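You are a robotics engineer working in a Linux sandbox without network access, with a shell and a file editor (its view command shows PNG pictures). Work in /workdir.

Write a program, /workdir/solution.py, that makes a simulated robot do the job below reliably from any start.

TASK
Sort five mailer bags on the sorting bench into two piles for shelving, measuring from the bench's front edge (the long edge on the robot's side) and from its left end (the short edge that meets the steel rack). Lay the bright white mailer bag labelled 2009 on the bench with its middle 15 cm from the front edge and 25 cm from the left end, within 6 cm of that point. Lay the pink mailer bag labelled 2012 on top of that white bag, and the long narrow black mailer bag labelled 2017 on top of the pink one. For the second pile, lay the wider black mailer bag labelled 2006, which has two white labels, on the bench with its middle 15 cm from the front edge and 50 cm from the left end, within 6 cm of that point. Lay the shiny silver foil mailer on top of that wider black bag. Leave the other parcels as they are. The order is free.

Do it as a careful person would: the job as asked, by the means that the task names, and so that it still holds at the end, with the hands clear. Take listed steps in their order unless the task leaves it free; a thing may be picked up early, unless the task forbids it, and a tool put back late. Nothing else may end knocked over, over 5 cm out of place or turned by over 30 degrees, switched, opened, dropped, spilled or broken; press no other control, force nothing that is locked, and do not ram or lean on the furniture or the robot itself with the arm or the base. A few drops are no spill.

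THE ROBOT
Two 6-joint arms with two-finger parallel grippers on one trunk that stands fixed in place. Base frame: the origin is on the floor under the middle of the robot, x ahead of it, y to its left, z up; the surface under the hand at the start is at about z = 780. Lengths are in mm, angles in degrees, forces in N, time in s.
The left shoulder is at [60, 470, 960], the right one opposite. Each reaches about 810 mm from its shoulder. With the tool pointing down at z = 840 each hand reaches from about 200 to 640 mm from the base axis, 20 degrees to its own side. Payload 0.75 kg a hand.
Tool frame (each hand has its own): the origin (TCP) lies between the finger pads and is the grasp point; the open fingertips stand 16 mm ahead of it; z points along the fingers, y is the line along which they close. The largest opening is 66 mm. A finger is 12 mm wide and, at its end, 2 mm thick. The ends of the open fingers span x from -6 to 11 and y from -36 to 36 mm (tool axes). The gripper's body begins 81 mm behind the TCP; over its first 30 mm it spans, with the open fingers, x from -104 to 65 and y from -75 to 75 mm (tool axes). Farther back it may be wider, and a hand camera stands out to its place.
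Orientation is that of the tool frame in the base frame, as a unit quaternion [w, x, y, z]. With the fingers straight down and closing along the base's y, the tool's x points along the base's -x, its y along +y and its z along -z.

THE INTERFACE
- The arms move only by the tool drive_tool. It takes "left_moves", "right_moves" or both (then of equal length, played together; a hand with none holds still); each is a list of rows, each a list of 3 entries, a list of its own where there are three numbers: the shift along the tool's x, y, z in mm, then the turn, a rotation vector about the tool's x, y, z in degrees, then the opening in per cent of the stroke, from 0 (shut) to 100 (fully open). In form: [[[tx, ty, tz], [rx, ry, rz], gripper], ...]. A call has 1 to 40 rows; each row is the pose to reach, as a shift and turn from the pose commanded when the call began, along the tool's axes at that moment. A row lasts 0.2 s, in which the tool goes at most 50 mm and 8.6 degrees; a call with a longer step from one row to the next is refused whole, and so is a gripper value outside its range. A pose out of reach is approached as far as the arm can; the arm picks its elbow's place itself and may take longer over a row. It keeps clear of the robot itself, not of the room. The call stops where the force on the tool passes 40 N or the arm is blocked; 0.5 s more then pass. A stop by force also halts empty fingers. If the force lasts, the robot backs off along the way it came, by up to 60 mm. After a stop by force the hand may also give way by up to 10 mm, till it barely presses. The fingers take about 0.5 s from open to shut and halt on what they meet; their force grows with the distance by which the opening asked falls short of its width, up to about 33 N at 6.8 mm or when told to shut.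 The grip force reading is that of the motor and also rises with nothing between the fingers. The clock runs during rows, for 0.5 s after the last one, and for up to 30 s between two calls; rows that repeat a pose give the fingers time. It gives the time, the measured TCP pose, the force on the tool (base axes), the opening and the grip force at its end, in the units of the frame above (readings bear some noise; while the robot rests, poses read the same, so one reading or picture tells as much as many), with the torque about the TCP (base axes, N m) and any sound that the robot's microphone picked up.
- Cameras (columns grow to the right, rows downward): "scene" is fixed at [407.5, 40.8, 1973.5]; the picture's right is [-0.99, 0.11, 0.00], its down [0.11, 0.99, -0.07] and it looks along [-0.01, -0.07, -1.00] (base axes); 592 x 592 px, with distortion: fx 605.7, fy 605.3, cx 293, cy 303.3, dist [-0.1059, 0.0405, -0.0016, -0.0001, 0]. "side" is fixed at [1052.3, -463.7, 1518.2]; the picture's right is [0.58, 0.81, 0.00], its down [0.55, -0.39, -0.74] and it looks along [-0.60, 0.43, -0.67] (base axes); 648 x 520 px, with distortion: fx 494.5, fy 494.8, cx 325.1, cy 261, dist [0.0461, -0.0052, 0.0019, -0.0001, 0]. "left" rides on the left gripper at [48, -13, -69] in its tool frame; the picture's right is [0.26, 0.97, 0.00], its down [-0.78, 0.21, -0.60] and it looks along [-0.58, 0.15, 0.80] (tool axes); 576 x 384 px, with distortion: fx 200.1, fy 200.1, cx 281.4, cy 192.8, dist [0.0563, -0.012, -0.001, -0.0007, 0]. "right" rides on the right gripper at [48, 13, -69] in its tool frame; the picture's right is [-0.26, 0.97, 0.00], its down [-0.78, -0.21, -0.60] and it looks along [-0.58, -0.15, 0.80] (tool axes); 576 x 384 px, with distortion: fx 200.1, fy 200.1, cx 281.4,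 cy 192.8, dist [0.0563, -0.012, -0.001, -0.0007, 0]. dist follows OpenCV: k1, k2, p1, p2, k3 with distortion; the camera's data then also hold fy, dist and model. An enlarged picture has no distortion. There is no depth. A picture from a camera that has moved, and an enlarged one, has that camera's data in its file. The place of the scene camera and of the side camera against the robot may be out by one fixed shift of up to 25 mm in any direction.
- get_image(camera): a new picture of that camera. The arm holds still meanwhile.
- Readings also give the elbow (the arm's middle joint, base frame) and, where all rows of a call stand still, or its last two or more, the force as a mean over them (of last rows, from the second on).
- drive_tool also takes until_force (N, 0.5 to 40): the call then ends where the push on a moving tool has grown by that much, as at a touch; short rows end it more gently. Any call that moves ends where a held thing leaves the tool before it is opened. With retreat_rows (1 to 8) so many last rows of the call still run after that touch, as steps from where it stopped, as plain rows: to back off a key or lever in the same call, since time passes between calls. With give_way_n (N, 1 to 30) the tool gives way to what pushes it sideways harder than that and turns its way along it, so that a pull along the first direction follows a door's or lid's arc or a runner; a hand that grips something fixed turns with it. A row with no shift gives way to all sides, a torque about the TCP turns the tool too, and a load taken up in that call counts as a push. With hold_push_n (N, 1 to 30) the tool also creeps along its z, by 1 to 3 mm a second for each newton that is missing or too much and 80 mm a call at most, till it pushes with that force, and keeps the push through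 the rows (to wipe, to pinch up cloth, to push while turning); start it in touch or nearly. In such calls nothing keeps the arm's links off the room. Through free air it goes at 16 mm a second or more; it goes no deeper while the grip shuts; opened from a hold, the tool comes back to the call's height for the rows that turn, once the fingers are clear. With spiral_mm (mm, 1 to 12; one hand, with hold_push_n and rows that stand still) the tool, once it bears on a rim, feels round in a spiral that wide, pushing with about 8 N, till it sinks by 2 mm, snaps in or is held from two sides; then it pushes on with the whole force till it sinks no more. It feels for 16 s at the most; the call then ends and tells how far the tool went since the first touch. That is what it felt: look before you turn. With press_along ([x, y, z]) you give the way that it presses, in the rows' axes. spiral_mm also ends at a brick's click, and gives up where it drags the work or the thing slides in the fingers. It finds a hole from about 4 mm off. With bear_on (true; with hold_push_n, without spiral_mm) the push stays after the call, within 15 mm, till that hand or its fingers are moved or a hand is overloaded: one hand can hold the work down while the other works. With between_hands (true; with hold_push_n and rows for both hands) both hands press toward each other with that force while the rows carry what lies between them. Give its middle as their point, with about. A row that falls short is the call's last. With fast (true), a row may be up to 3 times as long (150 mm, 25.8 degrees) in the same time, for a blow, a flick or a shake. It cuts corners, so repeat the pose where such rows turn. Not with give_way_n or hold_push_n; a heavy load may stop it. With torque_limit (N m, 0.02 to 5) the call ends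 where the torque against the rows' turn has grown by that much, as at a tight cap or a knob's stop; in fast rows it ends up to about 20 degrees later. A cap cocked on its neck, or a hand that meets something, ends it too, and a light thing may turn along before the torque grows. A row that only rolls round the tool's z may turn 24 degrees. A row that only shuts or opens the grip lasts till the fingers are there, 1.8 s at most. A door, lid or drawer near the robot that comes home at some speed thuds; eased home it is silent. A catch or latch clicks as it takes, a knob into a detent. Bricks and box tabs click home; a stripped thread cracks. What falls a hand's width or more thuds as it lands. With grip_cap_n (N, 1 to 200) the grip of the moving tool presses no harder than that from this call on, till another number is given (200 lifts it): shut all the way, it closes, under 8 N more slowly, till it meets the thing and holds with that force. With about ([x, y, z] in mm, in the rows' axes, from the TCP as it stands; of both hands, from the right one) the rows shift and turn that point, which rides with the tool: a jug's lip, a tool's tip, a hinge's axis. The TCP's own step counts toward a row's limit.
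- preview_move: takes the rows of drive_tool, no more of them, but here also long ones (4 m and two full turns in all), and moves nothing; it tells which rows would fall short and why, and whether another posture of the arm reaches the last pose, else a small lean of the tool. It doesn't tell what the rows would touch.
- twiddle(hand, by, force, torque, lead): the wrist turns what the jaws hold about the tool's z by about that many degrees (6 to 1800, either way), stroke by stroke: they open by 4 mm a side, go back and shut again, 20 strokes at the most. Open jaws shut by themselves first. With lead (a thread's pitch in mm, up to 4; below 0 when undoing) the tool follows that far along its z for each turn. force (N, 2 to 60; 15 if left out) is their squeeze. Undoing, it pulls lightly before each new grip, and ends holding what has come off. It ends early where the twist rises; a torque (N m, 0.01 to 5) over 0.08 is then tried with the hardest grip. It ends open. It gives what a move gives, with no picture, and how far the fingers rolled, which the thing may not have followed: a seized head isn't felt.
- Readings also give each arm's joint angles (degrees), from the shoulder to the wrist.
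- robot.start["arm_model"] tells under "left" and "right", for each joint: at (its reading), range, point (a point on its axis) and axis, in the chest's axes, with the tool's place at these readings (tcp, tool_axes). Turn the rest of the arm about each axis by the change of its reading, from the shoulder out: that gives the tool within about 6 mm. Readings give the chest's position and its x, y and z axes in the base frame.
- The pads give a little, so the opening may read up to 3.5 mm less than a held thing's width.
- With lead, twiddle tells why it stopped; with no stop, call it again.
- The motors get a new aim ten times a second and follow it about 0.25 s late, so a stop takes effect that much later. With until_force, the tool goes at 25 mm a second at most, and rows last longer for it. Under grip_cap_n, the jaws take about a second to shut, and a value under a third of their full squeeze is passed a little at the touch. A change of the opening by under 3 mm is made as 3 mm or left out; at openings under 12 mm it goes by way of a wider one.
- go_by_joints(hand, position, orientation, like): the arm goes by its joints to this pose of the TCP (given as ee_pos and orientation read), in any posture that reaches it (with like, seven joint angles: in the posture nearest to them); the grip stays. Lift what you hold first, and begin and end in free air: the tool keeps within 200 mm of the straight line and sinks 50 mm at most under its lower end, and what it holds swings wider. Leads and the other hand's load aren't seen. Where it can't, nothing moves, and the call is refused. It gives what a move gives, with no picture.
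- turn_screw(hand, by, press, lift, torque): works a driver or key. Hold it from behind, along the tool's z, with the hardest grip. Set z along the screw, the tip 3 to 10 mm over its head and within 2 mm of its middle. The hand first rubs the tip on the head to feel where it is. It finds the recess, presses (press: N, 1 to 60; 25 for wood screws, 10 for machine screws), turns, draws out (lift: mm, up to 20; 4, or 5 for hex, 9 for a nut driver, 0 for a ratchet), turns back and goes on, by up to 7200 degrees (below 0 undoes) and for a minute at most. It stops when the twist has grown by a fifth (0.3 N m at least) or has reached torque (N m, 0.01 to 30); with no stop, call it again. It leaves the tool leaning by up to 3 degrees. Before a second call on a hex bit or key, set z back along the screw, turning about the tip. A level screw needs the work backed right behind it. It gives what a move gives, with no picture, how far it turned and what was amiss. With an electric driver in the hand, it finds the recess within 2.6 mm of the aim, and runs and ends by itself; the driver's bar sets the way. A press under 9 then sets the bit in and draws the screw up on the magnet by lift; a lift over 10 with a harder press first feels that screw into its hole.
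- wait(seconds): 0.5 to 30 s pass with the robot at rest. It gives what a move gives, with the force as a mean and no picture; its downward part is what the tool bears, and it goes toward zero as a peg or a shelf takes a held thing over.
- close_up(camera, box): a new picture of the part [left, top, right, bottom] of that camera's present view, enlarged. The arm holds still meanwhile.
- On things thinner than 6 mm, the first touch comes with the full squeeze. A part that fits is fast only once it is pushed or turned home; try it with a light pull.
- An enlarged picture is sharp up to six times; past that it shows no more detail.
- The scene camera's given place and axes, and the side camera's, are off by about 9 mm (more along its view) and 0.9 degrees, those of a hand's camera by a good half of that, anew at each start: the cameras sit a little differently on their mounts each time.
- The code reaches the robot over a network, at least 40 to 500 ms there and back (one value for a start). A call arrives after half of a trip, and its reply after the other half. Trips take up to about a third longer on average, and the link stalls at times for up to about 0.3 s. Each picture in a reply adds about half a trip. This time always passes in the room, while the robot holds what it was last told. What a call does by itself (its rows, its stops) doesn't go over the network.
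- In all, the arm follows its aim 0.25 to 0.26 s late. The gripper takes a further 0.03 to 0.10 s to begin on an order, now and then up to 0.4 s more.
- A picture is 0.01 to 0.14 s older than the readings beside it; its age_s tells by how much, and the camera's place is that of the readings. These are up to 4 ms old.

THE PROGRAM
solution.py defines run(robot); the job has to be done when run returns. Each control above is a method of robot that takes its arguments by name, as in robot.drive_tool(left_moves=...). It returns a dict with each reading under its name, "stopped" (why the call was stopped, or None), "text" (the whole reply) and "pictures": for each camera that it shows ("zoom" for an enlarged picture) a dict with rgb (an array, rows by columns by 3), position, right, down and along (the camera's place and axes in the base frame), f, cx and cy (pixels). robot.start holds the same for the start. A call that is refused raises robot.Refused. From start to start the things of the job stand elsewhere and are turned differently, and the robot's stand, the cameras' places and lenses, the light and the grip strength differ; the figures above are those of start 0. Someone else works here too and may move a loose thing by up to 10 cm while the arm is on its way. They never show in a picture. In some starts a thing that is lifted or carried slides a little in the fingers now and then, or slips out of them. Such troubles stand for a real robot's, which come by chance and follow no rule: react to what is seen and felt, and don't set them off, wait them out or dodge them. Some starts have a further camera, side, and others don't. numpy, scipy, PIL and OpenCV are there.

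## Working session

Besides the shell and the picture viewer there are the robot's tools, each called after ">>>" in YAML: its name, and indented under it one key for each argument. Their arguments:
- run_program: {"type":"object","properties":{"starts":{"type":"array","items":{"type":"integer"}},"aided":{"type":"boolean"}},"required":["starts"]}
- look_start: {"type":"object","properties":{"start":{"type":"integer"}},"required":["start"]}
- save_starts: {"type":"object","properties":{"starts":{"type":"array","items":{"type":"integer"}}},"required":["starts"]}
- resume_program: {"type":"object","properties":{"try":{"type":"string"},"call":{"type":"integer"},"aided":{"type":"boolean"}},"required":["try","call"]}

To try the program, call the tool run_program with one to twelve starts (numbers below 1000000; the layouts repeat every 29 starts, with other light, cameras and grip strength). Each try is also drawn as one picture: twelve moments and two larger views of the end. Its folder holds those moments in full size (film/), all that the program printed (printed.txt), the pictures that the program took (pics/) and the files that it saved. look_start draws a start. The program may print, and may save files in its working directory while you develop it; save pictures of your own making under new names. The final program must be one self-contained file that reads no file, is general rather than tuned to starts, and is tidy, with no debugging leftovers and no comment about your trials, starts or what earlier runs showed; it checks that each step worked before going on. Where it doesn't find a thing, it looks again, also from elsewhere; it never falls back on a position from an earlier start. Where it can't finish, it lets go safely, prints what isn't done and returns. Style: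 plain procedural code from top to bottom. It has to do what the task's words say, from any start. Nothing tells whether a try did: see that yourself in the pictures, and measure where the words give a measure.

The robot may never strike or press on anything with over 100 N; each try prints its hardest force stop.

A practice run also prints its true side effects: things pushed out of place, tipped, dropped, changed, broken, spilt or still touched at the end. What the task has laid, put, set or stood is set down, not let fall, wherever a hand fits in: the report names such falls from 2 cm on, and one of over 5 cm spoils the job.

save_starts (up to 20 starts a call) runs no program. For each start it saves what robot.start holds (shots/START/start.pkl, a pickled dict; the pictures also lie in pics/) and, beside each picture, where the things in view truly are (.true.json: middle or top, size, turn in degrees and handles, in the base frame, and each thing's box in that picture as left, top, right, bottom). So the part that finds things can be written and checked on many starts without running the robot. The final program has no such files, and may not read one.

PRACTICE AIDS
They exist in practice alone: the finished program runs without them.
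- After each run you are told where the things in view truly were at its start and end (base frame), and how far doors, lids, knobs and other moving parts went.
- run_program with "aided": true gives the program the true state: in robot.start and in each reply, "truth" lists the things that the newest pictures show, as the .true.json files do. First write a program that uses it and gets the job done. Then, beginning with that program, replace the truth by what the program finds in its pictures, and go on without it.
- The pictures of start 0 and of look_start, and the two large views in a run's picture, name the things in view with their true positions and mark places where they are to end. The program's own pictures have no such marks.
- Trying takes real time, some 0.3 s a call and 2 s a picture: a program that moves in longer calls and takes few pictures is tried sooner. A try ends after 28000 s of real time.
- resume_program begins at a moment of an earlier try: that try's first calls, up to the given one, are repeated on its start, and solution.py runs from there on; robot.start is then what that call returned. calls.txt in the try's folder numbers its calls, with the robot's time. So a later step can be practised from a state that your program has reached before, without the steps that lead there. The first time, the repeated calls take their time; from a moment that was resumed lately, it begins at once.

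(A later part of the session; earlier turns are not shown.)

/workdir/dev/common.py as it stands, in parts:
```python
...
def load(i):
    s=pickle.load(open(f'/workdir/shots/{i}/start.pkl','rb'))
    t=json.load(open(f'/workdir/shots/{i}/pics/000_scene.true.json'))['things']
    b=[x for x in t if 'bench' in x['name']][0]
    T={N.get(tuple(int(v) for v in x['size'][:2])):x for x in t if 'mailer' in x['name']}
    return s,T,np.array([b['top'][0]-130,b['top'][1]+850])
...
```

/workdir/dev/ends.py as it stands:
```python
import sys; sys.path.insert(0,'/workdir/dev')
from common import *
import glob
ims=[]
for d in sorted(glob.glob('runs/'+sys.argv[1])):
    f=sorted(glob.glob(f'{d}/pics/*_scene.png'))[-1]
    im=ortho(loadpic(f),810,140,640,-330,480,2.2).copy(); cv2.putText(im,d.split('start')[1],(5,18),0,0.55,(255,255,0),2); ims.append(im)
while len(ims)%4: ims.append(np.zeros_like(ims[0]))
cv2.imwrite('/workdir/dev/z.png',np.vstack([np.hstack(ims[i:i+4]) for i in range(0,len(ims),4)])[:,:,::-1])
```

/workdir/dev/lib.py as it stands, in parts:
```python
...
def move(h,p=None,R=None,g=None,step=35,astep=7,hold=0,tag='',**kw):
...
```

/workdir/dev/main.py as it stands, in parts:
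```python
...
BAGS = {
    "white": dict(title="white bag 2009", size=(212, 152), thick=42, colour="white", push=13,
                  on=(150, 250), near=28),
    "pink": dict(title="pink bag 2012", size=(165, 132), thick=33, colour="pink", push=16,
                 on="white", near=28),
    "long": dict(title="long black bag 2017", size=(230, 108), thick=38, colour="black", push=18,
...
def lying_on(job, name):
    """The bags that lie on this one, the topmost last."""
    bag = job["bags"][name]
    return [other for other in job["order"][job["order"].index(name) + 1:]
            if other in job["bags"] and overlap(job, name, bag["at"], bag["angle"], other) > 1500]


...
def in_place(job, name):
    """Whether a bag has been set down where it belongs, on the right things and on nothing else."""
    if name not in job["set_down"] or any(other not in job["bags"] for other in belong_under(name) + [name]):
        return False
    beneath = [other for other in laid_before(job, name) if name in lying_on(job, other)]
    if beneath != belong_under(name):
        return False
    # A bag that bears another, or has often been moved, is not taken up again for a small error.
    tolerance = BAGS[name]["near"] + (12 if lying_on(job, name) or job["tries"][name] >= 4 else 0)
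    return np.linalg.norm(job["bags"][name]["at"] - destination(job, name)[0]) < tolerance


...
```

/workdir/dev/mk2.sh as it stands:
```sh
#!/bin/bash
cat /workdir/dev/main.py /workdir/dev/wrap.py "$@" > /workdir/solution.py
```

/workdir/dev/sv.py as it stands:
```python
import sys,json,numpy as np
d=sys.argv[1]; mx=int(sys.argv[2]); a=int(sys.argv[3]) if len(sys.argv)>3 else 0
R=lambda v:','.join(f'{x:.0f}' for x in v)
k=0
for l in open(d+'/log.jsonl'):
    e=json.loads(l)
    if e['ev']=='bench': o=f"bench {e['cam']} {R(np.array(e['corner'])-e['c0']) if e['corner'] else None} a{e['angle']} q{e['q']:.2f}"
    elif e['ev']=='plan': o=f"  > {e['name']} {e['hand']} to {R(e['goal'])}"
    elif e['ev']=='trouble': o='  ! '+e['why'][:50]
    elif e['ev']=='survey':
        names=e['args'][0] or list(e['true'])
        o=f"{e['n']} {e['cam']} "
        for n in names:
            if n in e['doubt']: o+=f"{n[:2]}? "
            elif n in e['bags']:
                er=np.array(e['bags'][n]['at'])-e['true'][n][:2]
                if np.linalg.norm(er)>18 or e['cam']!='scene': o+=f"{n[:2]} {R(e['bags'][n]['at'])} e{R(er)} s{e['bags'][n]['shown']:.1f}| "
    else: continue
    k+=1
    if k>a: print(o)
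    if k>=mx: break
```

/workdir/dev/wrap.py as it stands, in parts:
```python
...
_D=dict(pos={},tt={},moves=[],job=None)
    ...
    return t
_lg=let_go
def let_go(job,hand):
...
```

```bash
cd /workdir; python3 dev/mv.py 'runs/027_*1027' | cut -c1-200; python3 dev/sv.py runs/027_start1027 2>&1 | cut -c1-220 | tail -30
```

```text
runs/027_start1027
  whiteL lv0>0 ln 3 rel   6 sp  14 press z 31 F 17  off 0,-10    mv  4 | dt8.6 op 3.2 z 30 F -0 bag 7,9,-11 | end 7,0 z17
  pink L lv0>42 ln30 rel -30 sp -12 press z 22 F 15  off -14,-2   mv  4 | dt7.5 op 3.2 z 64 F -6 bag 10,2,-9 | end 2,10 z57
  long R lv0>0 ln 6 rel   9 sp   0 press z 19 F 17  off -11,-12  mv  4 | dt6.6 op 7.6 z 22 F -2 bag 10,11,-2 | end 8,12 z17
  long L lv0>75 ln 3 rel   3 sp -20 press z 18 F 18  off -6,-10   mv  1 | dt7.3 op 2.0 z103 F -4 bag 8,0,-19 | end -6,0 z67
  long L lv75>75 ln 0 rel  -3 sp  44 press z 79 F  9  off 0,-12    mv  2 | dt9.6 op 0.6 z171 F  2 STOP 15/23 slip bag -55,-7,-111 | end -57,-11 z60
  long L lv75>75 ln 0 rel   2 sp  12 press z 68 F 10  off 6,-17    mv  3 | dt9.9 op 0.0 z 99 F  2 STOP 17/19 slip bag -18,-2,-32 | end -9,-20 z65
  wide R lv0>0 ln 0 rel  -4 sp   8 press z 28 F 16  off -6,-3    mv  2 | dt6.3 op 2.8 z 29 F -1 bag 5,4,-11 | end 4,7 z15
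  foil R lv0>34 ln 0 rel   3 sp 100 press z 24 F 12  off -8,-12   mv  2 | dt9.2 op 7.6 z 59 F -2 bag -1,11,-8 | end -18,-1 z49
Traceback (most recent call last):
  File "/workdir/dev/sv.py", line 2, in <module>
    d=sys.argv[1]; mx=int(sys.argv[2]); a=int(sys.argv[3]) if len(sys.argv)>3 else 0
                          ~~~~~~~~^^^
IndexError: list index out of range
```

```bash
cd /workdir; cat dev/sv.py; python3 - <<'E'
import json,numpy as np
E=[json.loads(l) for l in open('runs/027_start1027/log.jsonl')]
for e in E:
    if e['ev']=='survey' and not e['args'][0]:
        print(e['n'],e['k'],' | '.join(f"{n} est {np.round(e['bags'][n]['at'])} a{e['bags'][n]['angle']:.0f} lv{e['bags'][n]['level']:.0f} sh{e['bags'][n]['shown']:.2f} true {np.round(e['true'][n])}" for n in ('white','pink','long') if n in e['bags']), e['doubt'])
E
ls runs/027_start1027/pics | tr '\n' ' '
```

```text
import sys,json,numpy as np
d=sys.argv[1]; mx=int(sys.argv[2]); a=int(sys.argv[3]) if len(sys.argv)>3 else 0
R=lambda v:','.join(f'{x:.0f}' for x in v)
k=0
for l in open(d+'/log.jsonl'):
    e=json.loads(l)
    if e['ev']=='bench': o=f"bench {e['cam']} {R(np.array(e['corner'])-e['c0']) if e['corner'] else None} a{e['angle']} q{e['q']:.2f}"
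    elif e['ev']=='plan': o=f"  > {e['name']} {e['hand']} to {R(e['goal'])}"
    elif e['ev']=='trouble': o='  ! '+e['why'][:50]
    elif e['ev']=='survey':
        names=e['args'][0] or list(e['true'])
        o=f"{e['n']} {e['cam']} "
        for n in names:
            if n in e['doubt']: o+=f"{n[:2]}? "
            elif n in e['bags']:
                er=np.array(e['bags'][n]['at'])-e['true'][n][:2]
                if np.linalg.norm(er)>18 or e['cam']!='scene': o+=f"{n[:2]} {R(e['bags'][n]['at'])} e{R(er)} s{e['bags'][n]['shown']:.1f}| "
    else: continue
    k+=1
    if k>a: print(o)
    if k>=mx: break
6 2 white est [632. 306.] a-14 lv0 sh1.00 true [616. 297. 807.] | pink est [632.  81.] a14 lv0 sh1.00 true [618.  68. 800.] | long est [ 568. -101.] a6 lv0 sh1.00 true [ 561. -108.  805.] []
19 4 white est [617. 286.] a-14 lv0 sh1.00 true [616. 297. 807.] | pink est [616.  61.] a14 lv0 sh1.00 true [618.  68. 800.] | long est [ 553. -121.] a6 lv0 sh1.00 true [ 561. -108.  805.] []
33 6 white est [386. 137.] a2 lv0 sh1.00 true [392. 142. 797.] | pink est [616.  61.] a14 lv0 sh1.00 true [618.  68. 800.] | long est [ 553. -121.] a6 lv0 sh1.00 true [ 561. -108.  805.] []
48 8 white est [390. 137.] a2 lv0 sh0.25 true [392. 142. 797.] | pink est [389. 139.] a-10 lv42 sh1.00 true [388. 147. 837.] | long est [ 553. -121.] a6 lv0 sh1.00 true [ 561. -108.  805.] []
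63 10 white est [390. 137.] a2 lv0 sh0.25 true [392. 142. 797.] | pink est [389. 139.] a-10 lv42 sh1.00 true [388. 147. 837.] | long est [381. -22.] a10 lv0 sh1.00 true [389. -13. 797.] []
78 12 white est [384. 149.] a10 lv0 sh0.10 true [392. 142. 797.] | pink est [410. 168.] a30 lv42 sh0.35 true [404. 196. 823.] | long est [382. 128.] a-14 lv75 sh1.00 true [383. 139. 847.] []
93 14 white est [384. 146.] a6 lv0 sh0.23 true [391. 143. 796.] | pink est [407. 171.] a22 lv42 sh0.27 true [403. 198. 818.] | long est [357. 143.] a10 lv75 sh1.00 true [353. 157. 840.] []
110 16 white est [384. 149.] a10 lv0 sh0.12 true [391. 142. 796.] | pink est [413. 165.] a30 lv42 sh0.25 true [403. 201. 816.] | long est [400. 138.] a-18 lv75 sh1.00 true [398. 151. 845.] []
124 18 white est [384. 149.] a10 lv0 sh0.12 true [391. 142. 796.] | pink est [413. 165.] a30 lv42 sh0.25 true [403. 201. 816.] | long est [400. 138.] a-18 lv75 sh1.00 true [398. 151. 845.] []
138 20 white est [384. 149.] a10 lv0 sh0.12 true [391. 142. 796.] | pink est [413. 165.] a30 lv42 sh0.25 true [403. 201. 816.] | long est [400. 138.] a-18 lv75 sh1.00 true [398. 151. 845.] []
000_left.json 000_left.png 000_right.json 000_right.png 000_scene.json 000_scene.png 000_side.json 000_side.png 006_scene.json 006_scene.png 007_scene.json 007_scene.png 011_zoom.json 011_zoom.png 013_zoom.json 013_zoom.png 022_scene.json 022_scene.png 023_scene.json 023_scene.png 027_scene.json 027_scene.png 041_scene.json 041_scene.png 046_scene.json 046_scene.png 060_scene.json 060_scene.png 065_scene.json 065_scene.png 078_scene.json 078_scene.png 083_scene.json 083_scene.png 096_scene.json 096_scene.png 101_scene.json 101_scene.png 114_scene.json 114_scene.png 121_scene.json 121_scene.png 133_scene.json 133_scene.png 136_scene.json 136_scene.png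 148_scene.json 148_scene.png 151_scene.json 151_scene.png 163_scene.json 163_scene.png 
```

```bash
cd /workdir; python3 - <<'E'
from PIL import Image
import json,numpy as np
ims=[]
for k in ('065','083','101','121'):
    f=f'runs/027_start1027/pics/{k}_scene'
    c=json.load(open(f+'.json')); im=Image.open(f+'.png')
    c=c.get('camera',c)
    o=np.array([395,160,830])-np.array(c['position']); u=c['cx']+c['f']*(o@c['right'])/(o@c['along']); v=c['cy']+c['f']*(o@c['down'])/(o@c['along'])
    ims.append(im.crop((int(u-95),int(v-95),int(u+95),int(v+95))).resize((380,380),Image.LANCZOS))
W=Image.new('RGB',(1520,380))
for i,m in enumerate(ims): W.paste(m,(380*i,0))
W.save('dev/z.png')
E
```

```text
(no output)
```

View /workdir/dev/z.png

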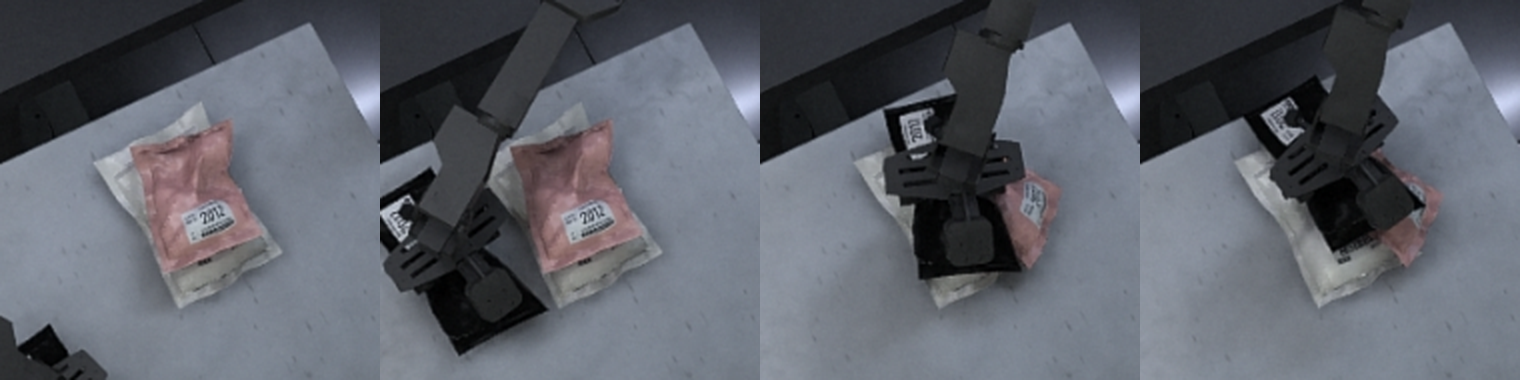

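```bash
cd /workdir; cat > dev/cov.py <<'E'
import sys,json,glob,numpy as np
fold=lambda a:(a+90)%180-90
rows=[]
for d in sorted(glob.glob('/workdir/runs/02[2-46-9]_*')+glob.glob('/workdir/runs/03*')):
    try: E=[json.loads(l) for l in open(d+'/log.jsonl')]
    except FileNotFoundError: continue
    S=[e for e in E if e['ev']=='survey' and not e['args'][0] and 'pink' in e['bags'] and 'long' in e['bags'] and 'white' in e['bags'] and 'pink' in e['true']]
    ref=None
    for e in S:
        B=e['bags']
        if B['pink']['level']>25 and B['long']['level']<20: ref=e
        elif ref and B['long']['level']>40:
            P=B['pink']; R=ref['bags']['pink']
            rows.append((d[-13:],np.linalg.norm(np.array(P['at'])-R['at']),abs(fold(P['angle']-R['angle'])),np.linalg.norm(np.array(P['at'])-B['white']['at']),np.linalg.norm(np.array(P['at'])-ref['bags']['white']['at']),np.linalg.norm(np.array(e['true']['pink'][:2])-ref['true']['pink'][:2]),np.linalg.norm(np.array(e['true']['pink'][:2])-e['true']['white'][:2]),e['true']['pink'][2]-780,P['shown']))
            break
print(len(rows))
for r in sorted(rows,key=lambda r:-max(r[1],r[5],r[3]))[:25]: print(r[0],'estmove %.0f turn %.0f est-off %.0f off-oldwhite %.0f | truemove %.0f trueoff %.0f z%.0f sh%.2f'%r[1:])
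E
python3 dev/cov.py
```

```text
65
026_start1021 estmove 60 turn 28 est-off 53 off-oldwhite 59 | truemove 74 trueoff 80 z31 sh0.34
027_start1027 estmove 36 turn 40 est-off 32 off-oldwhite 37 | truemove 52 trueoff 55 z43 sh0.35
026_start1012 estmove 20 turn 0 est-off 44 off-oldwhite 44 | truemove 15 trueoff 81 z31 sh0.25
026_start1018 estmove 15 turn 4 est-off 28 off-oldwhite 25 | truemove 20 trueoff 38 z43 sh0.28
033_start1015 estmove 18 turn 8 est-off 23 off-oldwhite 30 | truemove 24 trueoff 32 z50 sh0.10
ns/023_start0 estmove 3 turn 0 est-off 23 off-oldwhite 25 | truemove 9 trueoff 43 z39 sh0.11
032_start1022 estmove 2 turn 4 est-off 22 off-oldwhite 22 | truemove 0 trueoff 27 z57 sh0.17
026_start1020 estmove 9 turn 4 est-off 21 off-oldwhite 18 | truemove 6 trueoff 18 z51 sh0.11
032_start1012 estmove 11 turn 32 est-off 4 off-oldwhite 7 | truemove 21 trueoff 17 z50 sh0.11
s/024_start14 estmove 0 turn 0 est-off 17 off-oldwhite 17 | truemove 3 trueoff 22 z49 sh0.09
027_start1024 estmove 2 turn 4 est-off 16 off-oldwhite 17 | truemove 7 trueoff 24 z51 sh0.13
033_start1022 estmove 5 turn 0 est-off 16 off-oldwhite 16 | truemove 5 trueoff 20 z55 sh0.15
032_start1025 estmove 2 turn 0 est-off 16 off-oldwhite 16 | truemove 2 trueoff 18 z44 sh0.10
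033_start1025 estmove 3 turn 0 est-off 16 off-oldwhite 8 | truemove 1 trueoff 7 z54 sh0.17
033_start1029 estmove 3 turn 0 est-off 15 off-oldwhite 16 | truemove 1 trueoff 19 z53 sh0.10
027_start1012 estmove 1 turn 0 est-off 15 off-oldwhite 15 | truemove 1 trueoff 11 z54 sh0.10
027_start1022 estmove 1 turn 4 est-off 14 off-oldwhite 17 | truemove 2 trueoff 21 z57 sh0.14
032_start1029 estmove 6 turn 4 est-off 14 off-oldwhite 14 | truemove 2 trueoff 14 z52 sh0.12
033_start1031 estmove 2 turn 0 est-off 13 off-oldwhite 13 | truemove 1 trueoff 11 z54 sh0.10
032_start1018 estmove 3 turn 0 est-off 12 off-oldwhite 12 | truemove 1 trueoff 19 z49 sh0.12
s/023_start13 estmove 0 turn 0 est-off 12 off-oldwhite 12 | truemove 3 trueoff 16 z57 sh0.12
ns/024_start1 estmove 12 turn 8 est-off 11 off-oldwhite 11 | truemove 10 trueoff 14 z57 sh1.00
ns/023_start4 estmove 4 turn 0 est-off 12 off-oldwhite 12 | truemove 2 trueoff 11 z51 sh0.15
027_start1031 estmove 5 turn 4 est-off 12 off-oldwhite 14 | truemove 2 trueoff 14 z55 sh0.16
026_start1016 estmove 0 turn 0 est-off 12 off-oldwhite 14 | truemove 1 trueoff 16 z50 sh0.12
```

```bash
cd /workdir; cat > dev/cov2.py <<'E'
import sys,json,glob,numpy as np
rows=[]
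for d in sorted(glob.glob('/workdir/runs/02[2-46-9]_*')+glob.glob('/workdir/runs/03*')):
    try: E=[json.loads(l) for l in open(d+'/log.jsonl')]
    except FileNotFoundError: continue
    S=[e for e in E if e['ev']=='survey' and not e['args'][0] and 'pink' in e['bags'] and 'white' in e['bags'] and 'pink' in e['true']]
    for e in S:
        B=e['bags']
        if B['pink']['level']>20:
            rows.append((d[-13:],np.linalg.norm(np.array(B['pink']['at'])-B['white']['at']),np.linalg.norm(np.array(e['true']['pink'][:2])-e['true']['white'][:2]),e['true']['pink'][2]-780)); break
print(len(rows))
for r in sorted(rows,key=lambda r:-max(r[1],r[2]))[:22]: print(r[0],'est-off %.0f trueoff %.0f z%.0f'%r[1:])
E
python3 dev/cov2.py
```

```text
67
026_start1012 est-off 36 trueoff 72 z35
ns/023_start0 est-off 19 trueoff 34 z50
032_start1022 est-off 22 trueoff 27 z60
033_start1022 est-off 17 trueoff 25 z58
s/024_start13 est-off 11 trueoff 22 z53
027_start1022 est-off 17 trueoff 21 z60
026_start1015 est-off 11 trueoff 21 z54
032_start1018 est-off 15 trueoff 21 z51
032_start1025 est-off 18 trueoff 20 z48
s/024_start14 est-off 17 trueoff 20 z55
027_start1024 est-off 18 trueoff 19 z56
033_start1018 est-off 11 trueoff 19 z52
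s/023_start13 est-off 12 trueoff 19 z62
033_start1029 est-off 13 trueoff 17 z55
032_start1028 est-off 17 trueoff 17 z58
026_start1020 est-off 9 trueoff 16 z55
026_start1016 est-off 14 trueoff 15 z53
032_start1029 est-off 12 trueoff 15 z57
026_start1018 est-off 10 trueoff 14 z53
027_start1031 est-off 13 trueoff 14 z57
032_start1021 est-off 9 trueoff 13 z57
033_start1021 est-off 7 trueoff 13 z57
```

```bash
cd /workdir; python3 - <<'E'
s=open('dev/main.py').read()
s=s.replace('''                 on="white", near=28),''','''                 on="white", near=23),''')
s=s.replace('''    tolerance = BAGS[name]["near"] + (12 if lying_on(job, name) or job["tries"][name] >= 4 else 0)''','''    tolerance = BAGS[name]["near"] + (8 if lying_on(job, name) else 0) + (10 if job["tries"][name] >= 4 else 0)''')
open('dev/main.py','w').write(s)
w=open('dev/wrap.py').read()
if '_tw=' not in w:
    w=w.replace('_lg=let_go','''_tw=try_weight
def try_weight(job,move,lifted):
    t=_tw(job,move,lifted); _D['moves'].append(f"({job['reading'][move['hand']+'_opening']:.1f}{'t' if t else ''})"); return t
_lg=let_go''')
    open('dev/wrap.py','w').write(w)
E
awk 'length>120' dev/main.py; dev/mk2.sh; python3 -c "import ast;ast.parse(open('solution.py').read())"
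```

```text
(no output)
```

>>> run_program:
  starts: [1033,1034,1035,1036,1037,1038,1039,1040,1041,1042,1043,1044]
  aided: true

```text
start 1033: the program ran to its end; ended at 327 s after 145 calls; force stops 0; side effects: none; picture: runs/034_start1033/film.png
truly, at the start (base frame, mm): mailer bag middle [563.0, 319.0, 807.0], turned -94.0 degrees; sorting bench front top [315.0, -400.0, 780.0], turned -90.0 degrees; mailer bag middle [568.0, 118.0, 800.0], turned -90.0 degrees; mailer bag middle [566.0, -74.0, 805.0], turned 0.0 degrees; mailer bag middle [329.0, -251.0, 803.0], turned 0.0 degrees; foil mailer middle [588.0, -208.0, 799.0], turned -2.0 degrees; parcel box middle [550.0, -425.0, 815.0], turned -84.0 degrees; parcel box middle [690.0, 730.0, 1179.0], turned -92.0 degrees
truly, at the end (base frame, mm): mailer bag middle [350.0, 195.0, 796.0]; sorting bench front top [315.0, -400.0, 780.0], turned -90.0 degrees; mailer bag middle [345.0, 201.0, 835.0]; mailer bag middle [353.0, 210.0, 864.0]; mailer bag middle [342.0, -50.0, 795.0]; foil mailer middle [345.0, -37.0, 832.0]; parcel box middle [560.0, -565.0, 810.0], turned -94.0 degrees; parcel box middle [550.0, -425.0, 815.0], turned -84.0 degrees
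truly, parts that move: flat kitchen scale tare button slides from 0 (shut) to 2 (open) mm: -0 at the start, -0 to -0 on the way, -0 at the end
Both piles are laid.
whL piL loR loL (4.2t) loL (6.3t) loL (7.6) wiR foR | real 921 wh 16/z16 pi 8/z55 lo 12/z84 wi 7/z15 fo 13/z52

start 1034: the program ran to its end; ended at 255 s after 127 calls; force stops 0; side effects: none; picture: runs/034_start1034/film.png
truly, at the start (base frame, mm): mailer bag middle [618.0, 323.0, 807.0], turned -87.0 degrees; sorting bench front top [365.0, -450.0, 780.0], turned -90.0 degrees; mailer bag middle [630.0, 105.0, 800.0], turned -13.0 degrees; mailer bag middle [650.0, -108.0, 805.0], turned 176.0 degrees; mailer bag middle [379.0, -301.0, 803.0], turned 0.0 degrees; foil mailer middle [601.0, -290.0, 799.0], turned 0.0 degrees; parcel box middle [740.0, 680.0, 1179.0], turned -92.0 degrees
truly, at the end (base frame, mm): mailer bag middle [366.0, 146.0, 796.0]; sorting bench front top [365.0, -450.0, 780.0], turned -90.0 degrees; mailer bag middle [358.0, 152.0, 836.0]; mailer bag middle [327.0, 170.0, 864.0]; mailer bag middle [388.0, -92.0, 795.0]; foil mailer middle [374.0, -103.0, 829.0]; parcel box middle [610.0, -615.0, 810.0], turned -94.0 degrees; parcel box middle [600.0, -475.0, 815.0], turned -84.0 degrees
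truly, parts that move: flat kitchen scale tare button slides from 0 (shut) to 2 (open) mm: -0 at the start, -0 to -0 on the way, -0 at the end
Both piles are laid.
whL piL loR loL ! (0.0t) loL (10.9) wiR foR | real 744 wh 19/z16 pi 10/z56 lo 36/z84 wi 9/z15 fo 18/z49

start 1035: the program ran to its end; ended at 248 s after 129 calls; force stops 0; side effects: none; picture: runs/034_start1035/film.png
truly, at the start (base frame, mm): mailer bag middle [641.0, 321.0, 807.0], turned -88.0 degrees; sorting bench front top [365.0, -450.0, 780.0], turned -90.0 degrees; mailer bag middle [603.0, 109.0, 800.0], turned -2.0 degrees; mailer bag middle [631.0, -99.0, 805.0], turned -179.0 degrees; mailer bag middle [363.0, -274.0, 803.0], turned 178.0 degrees; foil mailer middle [630.0, -274.0, 799.0], turned 1.0 degrees; parcel box middle [600.0, -475.0, 815.0], turned -84.0 degrees
truly, at the end (base frame, mm): mailer bag middle [393.0, 162.0, 795.0]; sorting bench front top [365.0, -450.0, 780.0], turned -90.0 degrees; mailer bag middle [394.0, 171.0, 833.0]; mailer bag middle [384.0, 183.0, 865.0]; mailer bag middle [392.0, -104.0, 795.0]; foil mailer middle [373.0, -97.0, 830.0]; parcel box middle [610.0, -615.0, 810.0], turned -94.0 degrees; parcel box middle [600.0, -475.0, 815.0], turned -84.0 degrees
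truly, parts that move: flat kitchen scale tare button slides from 0 (shut) to 2 (open) mm: -0 at the start, -0 to -0 on the way, -0 at the end
Both piles are laid.
whL piL loR loL (6.2t) loL (9.7) wiR foR | real 795 wh 14/z15 pi 9/z53 lo 16/z85 wi 8/z15 fo 20/z50

start 1036: the program ran to its end; ended at 281 s after 135 calls; force stops 0; side effects: none; picture: runs/034_start1036/film.png
truly, at the start (base frame, mm): mailer bag middle [617.0, 304.0, 807.0], turned -84.0 degrees; sorting bench front top [365.0, -450.0, 780.0], turned -90.0 degrees; mailer bag middle [618.0, 68.0, 800.0], turned -90.0 degrees; mailer bag middle [615.0, -139.0, 805.0], turned -177.0 degrees; mailer bag middle [363.0, -258.0, 803.0], turned -95.0 degrees; foil mailer middle [628.0, -294.0, 799.0], turned -170.0 degrees
truly, at the end (base frame, mm): mailer bag middle [384.0, 169.0, 795.0]; sorting bench front top [365.0, -450.0, 780.0], turned -90.0 degrees; mailer bag middle [394.0, 142.0, 828.0]; mailer bag middle [415.0, 130.0, 853.0]; mailer bag middle [385.0, -99.0, 795.0]; foil mailer middle [400.0, -96.0, 830.0]; parcel box middle [610.0, -615.0, 810.0], turned -94.0 degrees; parcel box middle [600.0, -475.0, 815.0], turned -84.0 degrees
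truly, parts that move: flat kitchen scale tare button slides from 0 (shut) to 2 (open) mm: -0 at the start, -0 to -0 on the way, -0 at the end
Both piles are laid.
whL piL ! piL loR? loR loL (7.6) wiR foR | real 813 wh 19/z15 pi 29/z48 lo 24/z73 wi 1/z15 fo 15/z50

start 1037: the program ran to its end; ended at 362 s after 171 calls; force stops 0; side effects: none; picture: runs/034_start1037/film.png
truly, at the start (base frame, mm): mailer bag middle [616.0, 248.0, 807.0], turned -90.0 degrees; sorting bench front top [365.0, -450.0, 780.0], turned -90.0 degrees; mailer bag middle [618.0, 68.0, 800.0], turned -90.0 degrees; mailer bag middle [647.0, -128.0, 805.0], turned -14.0 degrees; mailer bag middle [379.0, -301.0, 803.0], turned 0.0 degrees; foil mailer middle [590.0, -296.0, 799.0], turned -173.0 degrees; parcel box middle [740.0, 680.0, 1179.0], turned -92.0 degrees; parcel box middle [600.0, -475.0, 815.0], turned -84.0 degrees
truly, at the end (base frame, mm): mailer bag middle [390.0, 138.0, 796.0]; sorting bench front top [365.0, -450.0, 780.0], turned -90.0 degrees; mailer bag middle [389.0, 143.0, 837.0]; mailer bag middle [391.0, 147.0, 869.0]; mailer bag middle [388.0, -106.0, 795.0]; foil mailer middle [396.0, -105.0, 829.0]; parcel box middle [610.0, -615.0, 810.0], turned -94.0 degrees; parcel box middle [600.0, -475.0, 815.0], turned -84.0 degrees
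truly, parts that move: flat kitchen scale tare button slides from 0 (shut) to 2 (open) mm: -0 at the start, -0 to -0 on the way, -0 at the end
Both piles are laid.
whL piL? piL loR loL (5.0t) loL (5.5t) loL (2.0t) loL (9.0) wiR foR | real 1115 wh 13/z16 pi 5/z57 lo 4/z89 wi 7/z15 fo 8/z49

start 1038: the program ran to its end; ended at 290 s after 128 calls; force stops 0; side effects: none; picture: runs/034_start1038/film.png
truly, at the start (base frame, mm): mailer bag middle [622.0, 278.0, 807.0], turned -90.0 degrees; sorting bench front top [365.0, -450.0, 780.0], turned -90.0 degrees; mailer bag middle [628.0, 60.0, 800.0], turned 101.0 degrees; mailer bag middle [616.0, -124.0, 805.0], turned 0.0 degrees; mailer bag middle [379.0, -301.0, 803.0], turned 0.0 degrees; foil mailer middle [601.0, -290.0, 799.0], turned 0.0 degrees; parcel box middle [740.0, 680.0, 1179.0], turned -92.0 degrees
truly, at the end (base frame, mm): mailer bag middle [391.0, 149.0, 796.0]; sorting bench front top [365.0, -450.0, 780.0], turned -90.0 degrees; mailer bag middle [399.0, 141.0, 832.0]; mailer bag middle [381.0, 136.0, 862.0]; mailer bag middle [383.0, -112.0, 795.0]; foil mailer middle [392.0, -115.0, 831.0]; parcel box middle [610.0, -615.0, 810.0], turned -94.0 degrees; parcel box middle [600.0, -475.0, 815.0], turned -84.0 degrees
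truly, parts that move: flat kitchen scale tare button slides from 0 (shut) to 2 (open) mm: -0 at the start, -0 to -0 on the way, -0 at the end
Both piles are laid.
whL piL loR loL (6.1t) loL (7.8) wiR foR | real 809 wh 6/z16 pi 11/z52 lo 19/z82 wi 12/z15 fo 9/z51

start 1039: the program ran to its end; ended at 337 s after 162 calls; force stops 0; side effects: none; picture: runs/034_start1039/film.png
truly, at the start (base frame, mm): mailer bag middle [576.0, 367.0, 807.0], turned 81.0 degrees; sorting bench front top [315.0, -400.0, 780.0], turned -90.0 degrees; mailer bag middle [568.0, 118.0, 800.0], turned -90.0 degrees; mailer bag middle [592.0, -67.0, 805.0], turned 174.0 degrees; mailer bag middle [331.0, -198.0, 803.0], turned -7.0 degrees; foil mailer middle [585.0, -222.0, 799.0], turned -175.0 degrees
truly, at the end (base frame, mm): mailer bag middle [336.0, 199.0, 796.0]; sorting bench front top [315.0, -400.0, 780.0], turned -90.0 degrees; mailer bag middle [346.0, 178.0, 835.0]; mailer bag middle [343.0, 169.0, 867.0]; mailer bag middle [334.0, -42.0, 795.0]; foil mailer middle [322.0, -46.0, 830.0]; parcel box middle [560.0, -565.0, 810.0], turned -94.0 degrees; parcel box middle [550.0, -425.0, 815.0], turned -84.0 degrees
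truly, parts that move: flat kitchen scale tare button slides from 0 (shut) to 2 (open) mm: -0 at the start, -0 to -0 on the way, -0 at the end
Both piles are laid.
whL piL ! piL loR loL (3.1t) loL (1.4t) loL (8.0) wiR foR | real 956 wh 1/z16 pi 23/z55 lo 9/z87 wi 8/z15 fo 13/z50

start 1040: the program ran to its end; ended at 263 s after 120 calls; force stops 0; side effects: none; picture: runs/034_start1040/film.png
truly, at the start (base frame, mm): mailer bag middle [615.0, 262.0, 807.0], turned -87.0 degrees; sorting bench front top [365.0, -450.0, 780.0], turned -90.0 degrees; mailer bag middle [618.0, 68.0, 800.0], turned -90.0 degrees; mailer bag middle [613.0, -142.0, 805.0], turned -6.0 degrees; mailer bag middle [379.0, -301.0, 803.0], turned 0.0 degrees; foil mailer middle [601.0, -290.0, 799.0], turned 0.0 degrees; parcel box middle [740.0, 680.0, 1179.0], turned -92.0 degrees
truly, at the end (base frame, mm): mailer bag middle [382.0, 150.0, 795.0]; sorting bench front top [365.0, -450.0, 780.0], turned -90.0 degrees; mailer bag middle [382.0, 154.0, 836.0]; mailer bag middle [383.0, 149.0, 869.0]; mailer bag middle [387.0, -97.0, 796.0]; foil mailer middle [383.0, -85.0, 832.0]; parcel box middle [610.0, -615.0, 810.0], turned -94.0 degrees; parcel box middle [600.0, -475.0, 815.0], turned -84.0 degrees
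truly, parts that move: flat kitchen scale tare button slides from 0 (shut) to 2 (open) mm: -0 at the start, -0 to -0 on the way, -0 at the end
Both piles are laid.
whL? whL piL loR loL (9.1) wiR foR | real 726 wh 3/z15 pi 4/z56 lo 5/z89 wi 4/z16 fo 13/z52

start 1041: the program ran to its end; ended at 403 s after 193 calls; force stops 0; side effects: none; picture: runs/034_start1041/film.png
truly, at the start (base frame, mm): mailer bag middle [603.0, 294.0, 807.0], turned -99.0 degrees; sorting bench front top [365.0, -450.0, 780.0], turned -90.0 degrees; mailer bag middle [618.0, 68.0, 800.0], turned -90.0 degrees; mailer bag middle [616.0, -124.0, 805.0], turned 0.0 degrees; mailer bag middle [368.0, -298.0, 803.0], turned -173.0 degrees; foil mailer middle [634.0, -272.0, 799.0], turned -176.0 degrees; parcel box middle [600.0, -475.0, 815.0], turned -84.0 degrees; parcel box middle [740.0, 680.0, 1179.0], turned -92.0 degrees
truly, at the end (base frame, mm): mailer bag middle [378.0, 150.0, 795.0]; sorting bench front top [365.0, -450.0, 780.0], turned -90.0 degrees; mailer bag middle [383.0, 138.0, 833.0]; mailer bag middle [378.0, 133.0, 866.0]; mailer bag middle [373.0, -106.0, 795.0]; foil mailer middle [375.0, -133.0, 832.0]; parcel box middle [610.0, -615.0, 810.0], turned -94.0 degrees; parcel box middle [600.0, -475.0, 815.0], turned -84.0 degrees
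Both piles are laid.
whL piL ! piL piL loR loL (6.1t) loL (6.3t) loL (6.3t) loL (6.6) wiR foR | real 1219 wh 7/z15 pi 13/z53 lo 7/z86 wi 13/z15 fo 27/z52

start 1042: the program ran to its end; ended at 278 s after 129 calls; force stops 0; side effects: none; picture: runs/034_start1042/film.png
truly, at the start (base frame, mm): mailer bag middle [622.0, 278.0, 807.0], turned -90.0 degrees; sorting bench front top [365.0, -450.0, 780.0], turned -90.0 degrees; mailer bag middle [618.0, 68.0, 800.0], turned -90.0 degrees; mailer bag middle [616.0, -124.0, 805.0], turned 0.0 degrees; mailer bag middle [379.0, -301.0, 803.0], turned 0.0 degrees; foil mailer middle [622.0, -286.0, 799.0], turned -172.0 degrees; parcel box middle [740.0, 680.0, 1179.0], turned -92.0 degrees
truly, at the end (base frame, mm): mailer bag middle [398.0, 151.0, 796.0]; sorting bench front top [365.0, -450.0, 780.0], turned -90.0 degrees; mailer bag middle [403.0, 155.0, 835.0]; mailer bag middle [401.0, 161.0, 866.0]; mailer bag middle [385.0, -101.0, 795.0]; foil mailer middle [381.0, -104.0, 831.0]; parcel box middle [610.0, -615.0, 810.0], turned -94.0 degrees; parcel box middle [600.0, -475.0, 815.0], turned -84.0 degrees
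truly, parts that move: flat kitchen scale tare button slides from 0 (shut) to 2 (open) mm: -0 at the start, -0 to -0 on the way, -0 at the end
Both piles are laid.
whL piL loR loL (6.0t) loL (7.5) wiR foR | real 835 wh 13/z16 pi 6/z55 lo 6/z86 wi 1/z15 fo 5/z51

start 1043: the program ran to its end; ended at 274 s after 130 calls; force stops 0; side effects: none; picture: runs/034_start1043/film.png
truly, at the start (base frame, mm): mailer bag middle [622.0, 328.0, 807.0], turned -90.0 degrees; sorting bench front top [365.0, -400.0, 780.0], turned -90.0 degrees; mailer bag middle [604.0, 123.0, 800.0], turned 171.0 degrees; mailer bag middle [616.0, -74.0, 805.0], turned 0.0 degrees; mailer bag middle [376.0, -208.0, 803.0], turned 12.0 degrees; foil mailer middle [633.0, -229.0, 799.0], turned -1.0 degrees
truly, at the end (base frame, mm): mailer bag middle [380.0, 207.0, 796.0]; sorting bench front top [365.0, -400.0, 780.0], turned -90.0 degrees; mailer bag middle [385.0, 215.0, 833.0]; mailer bag middle [394.0, 210.0, 864.0]; mailer bag middle [390.0, -51.0, 795.0]; foil mailer middle [351.0, -53.0, 827.0]; parcel box middle [610.0, -565.0, 810.0], turned -94.0 degrees
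truly, parts that move: flat kitchen scale tare button slides from 0 (shut) to 2 (open) mm: -0 at the start, -0 to -0 on the way, -0 at the end
Both piles are laid.
whL piL loR loL (6.0t) loL (7.3) wiR foR | real 754 wh 9/z16 pi 9/z53 lo 10/z84 wi 5/z15 fo 39/z47

start 1044: the program ran to its end; ended at 251 s after 112 calls; force stops 0; side effects: none; picture: runs/034_start1044/film.png
truly, at the start (base frame, mm): mailer bag middle [625.0, 263.0, 807.0], turned 90.0 degrees; sorting bench front top [365.0, -450.0, 780.0], turned -90.0 degrees; mailer bag middle [618.0, 68.0, 800.0], turned -90.0 degrees; mailer bag middle [665.0, -132.0, 805.0], turned -179.0 degrees; mailer bag middle [379.0, -301.0, 803.0], turned 0.0 degrees; foil mailer middle [599.0, -306.0, 799.0], turned -10.0 degrees; parcel box middle [740.0, 680.0, 1179.0], turned -92.0 degrees; parcel box middle [600.0, -475.0, 815.0], turned -84.0 degrees
truly, at the end (base frame, mm): mailer bag middle [388.0, 145.0, 796.0]; sorting bench front top [365.0, -450.0, 780.0], turned -90.0 degrees; mailer bag middle [378.0, 157.0, 831.0]; mailer bag middle [378.0, 159.0, 862.0]; mailer bag middle [387.0, -91.0, 795.0]; foil mailer middle [378.0, -94.0, 830.0]; parcel box middle [610.0, -615.0, 810.0], turned -94.0 degrees; parcel box middle [600.0, -475.0, 815.0], turned -84.0 degrees
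Both piles are laid.
whL piL loR loL (7.8) wiR foR | real 725 wh 6/z16 pi 16/z51 lo 2/z82 wi 9/z15 fo 9/z50
```

```bash
cd /workdir; cat > dev/tw.py <<'E'
import sys,json,glob,numpy as np
for d in sorted(sum([glob.glob('/workdir/runs/'+p) for p in sys.argv[1].split(',')],[])):
    E=[json.loads(l) for l in open(d+'/log.jsonl')]; o=[]
    for i,e in enumerate(E):
        if e['ev']=='plan' and e['plan'] and e['name']=='long' and e['level']>50:
            j=next((m for m in range(i,len(E)) if E[m]['ev']=='moved'),len(E)); A=[x for x in E[i:j] if x['ev']=='drive']
            c=[m for m,x in enumerate(A) if x['g']==0]
            if not c: continue
            t0=A[c[0]-1]['t']
            o.append(' '.join(f"{A[m]['op']:.1f}{'!' if A[m]['stop'] else ''}@{A[m]['t']-t0:.0f}" for m in c))
    print(d[-13:],' | '.join(o))
E
python3 dev/tw.py '034_*,033_*'; python3 dev/ends.py '034_*'
```

```text
033_start1012 7.0@4 7.3@5 7.3@7 7.8@11
033_start1013 11.6@10 9.6@12 | 7.6@3 7.0@4 7.0@6 7.4@10
033_start1015 31.2!@9 | 4.0@3 2.4@5 | 7.2@3 1.6@5 1.6@7 | 8.8@4 8.4@5 8.4@6 9.2@10
033_start1018 27.0@10 7.4@12 | 2.2@3 1.5@6 | 7.0@4 6.3@6 6.3@7 2.6@11
033_start1021 9.8@11 9.0@13 | 6.8@3 6.6@5 6.8@7 7.0@11
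033_start1022 0.0@10 0.0@12 | 6.6@3 6.6@4 6.4@6 1.5@10
033_start1025 9.9@10 9.5@12 | 8.4@4 8.4@5 8.4@6 8.7@10
033_start1026 8.6@11 7.9@13 | 9.7@4 9.4@5 8.3@6 9.4@10
033_start1027 8.0@3 2.2@5 1.6@7 | 0.0!@4 | 7.8@3 7.6@4 8.0@6 8.4@10
033_start1028 3.1@4 2.8@6 | 7.6@3 7.0@5 7.3@6 7.6@10
033_start1029 5.0@4 2.5@5 2.8@8 | 7.0@4 6.4@5 7.3@7 7.6@10
033_start1031 47.2!@10 | 7.8@4 7.3@5 7.0@7 7.8@11
034_start1033 4.2@4 1.9@6 | 8.2@4 6.3@6 5.9@8 | 8.0@4 7.6@6 7.6@7 7.8@11
034_start1034 0.0!@4 | 9.4@3 10.5@5 10.9@6 10.5@10
034_start1035 6.2@3 0.0@6 | 10.0@4 9.2@5 9.7@6 2.4@10
034_start1036 8.0@3 7.8@5 7.6@6 8.1@10
034_start1037 5.0@3 1.6@6 | 7.6@3 5.5@5 1.8@7 | 8.3@3 7.7@5 2.0@7 0.5@10 | 10.1@4 9.0@6 9.0@7 9.6@10
034_start1038 6.1@4 0.0@6 | 8.3@4 7.7@6 7.8@7 8.3@11
034_start1039 3.1@4 3.1@6 | 7.0@4 6.6@5 1.4@7 1.4@10 | 8.0@4 8.0@5 8.0@7 8.4@10
034_start1040 10.1@4 9.6@6 9.1@7 10.1@10
034_start1041 8.2@4 6.1@5 1.5@8 | 6.6@4 6.3@5 6.3@8 | 6.5@4 6.3@5 6.3@8 | 6.3@4 6.6@5 6.6@7 7.0@10
034_start1042 6.0@4 2.7@6 | 8.1@3 7.5@5 7.5@7 8.1@10
034_start1043 7.4@4 6.0@5 7.4@8 | 9.1@4 9.0@5 7.3@7 6.7@10
034_start1044 8.2@4 8.0@5 7.8@7 7.1@10
```

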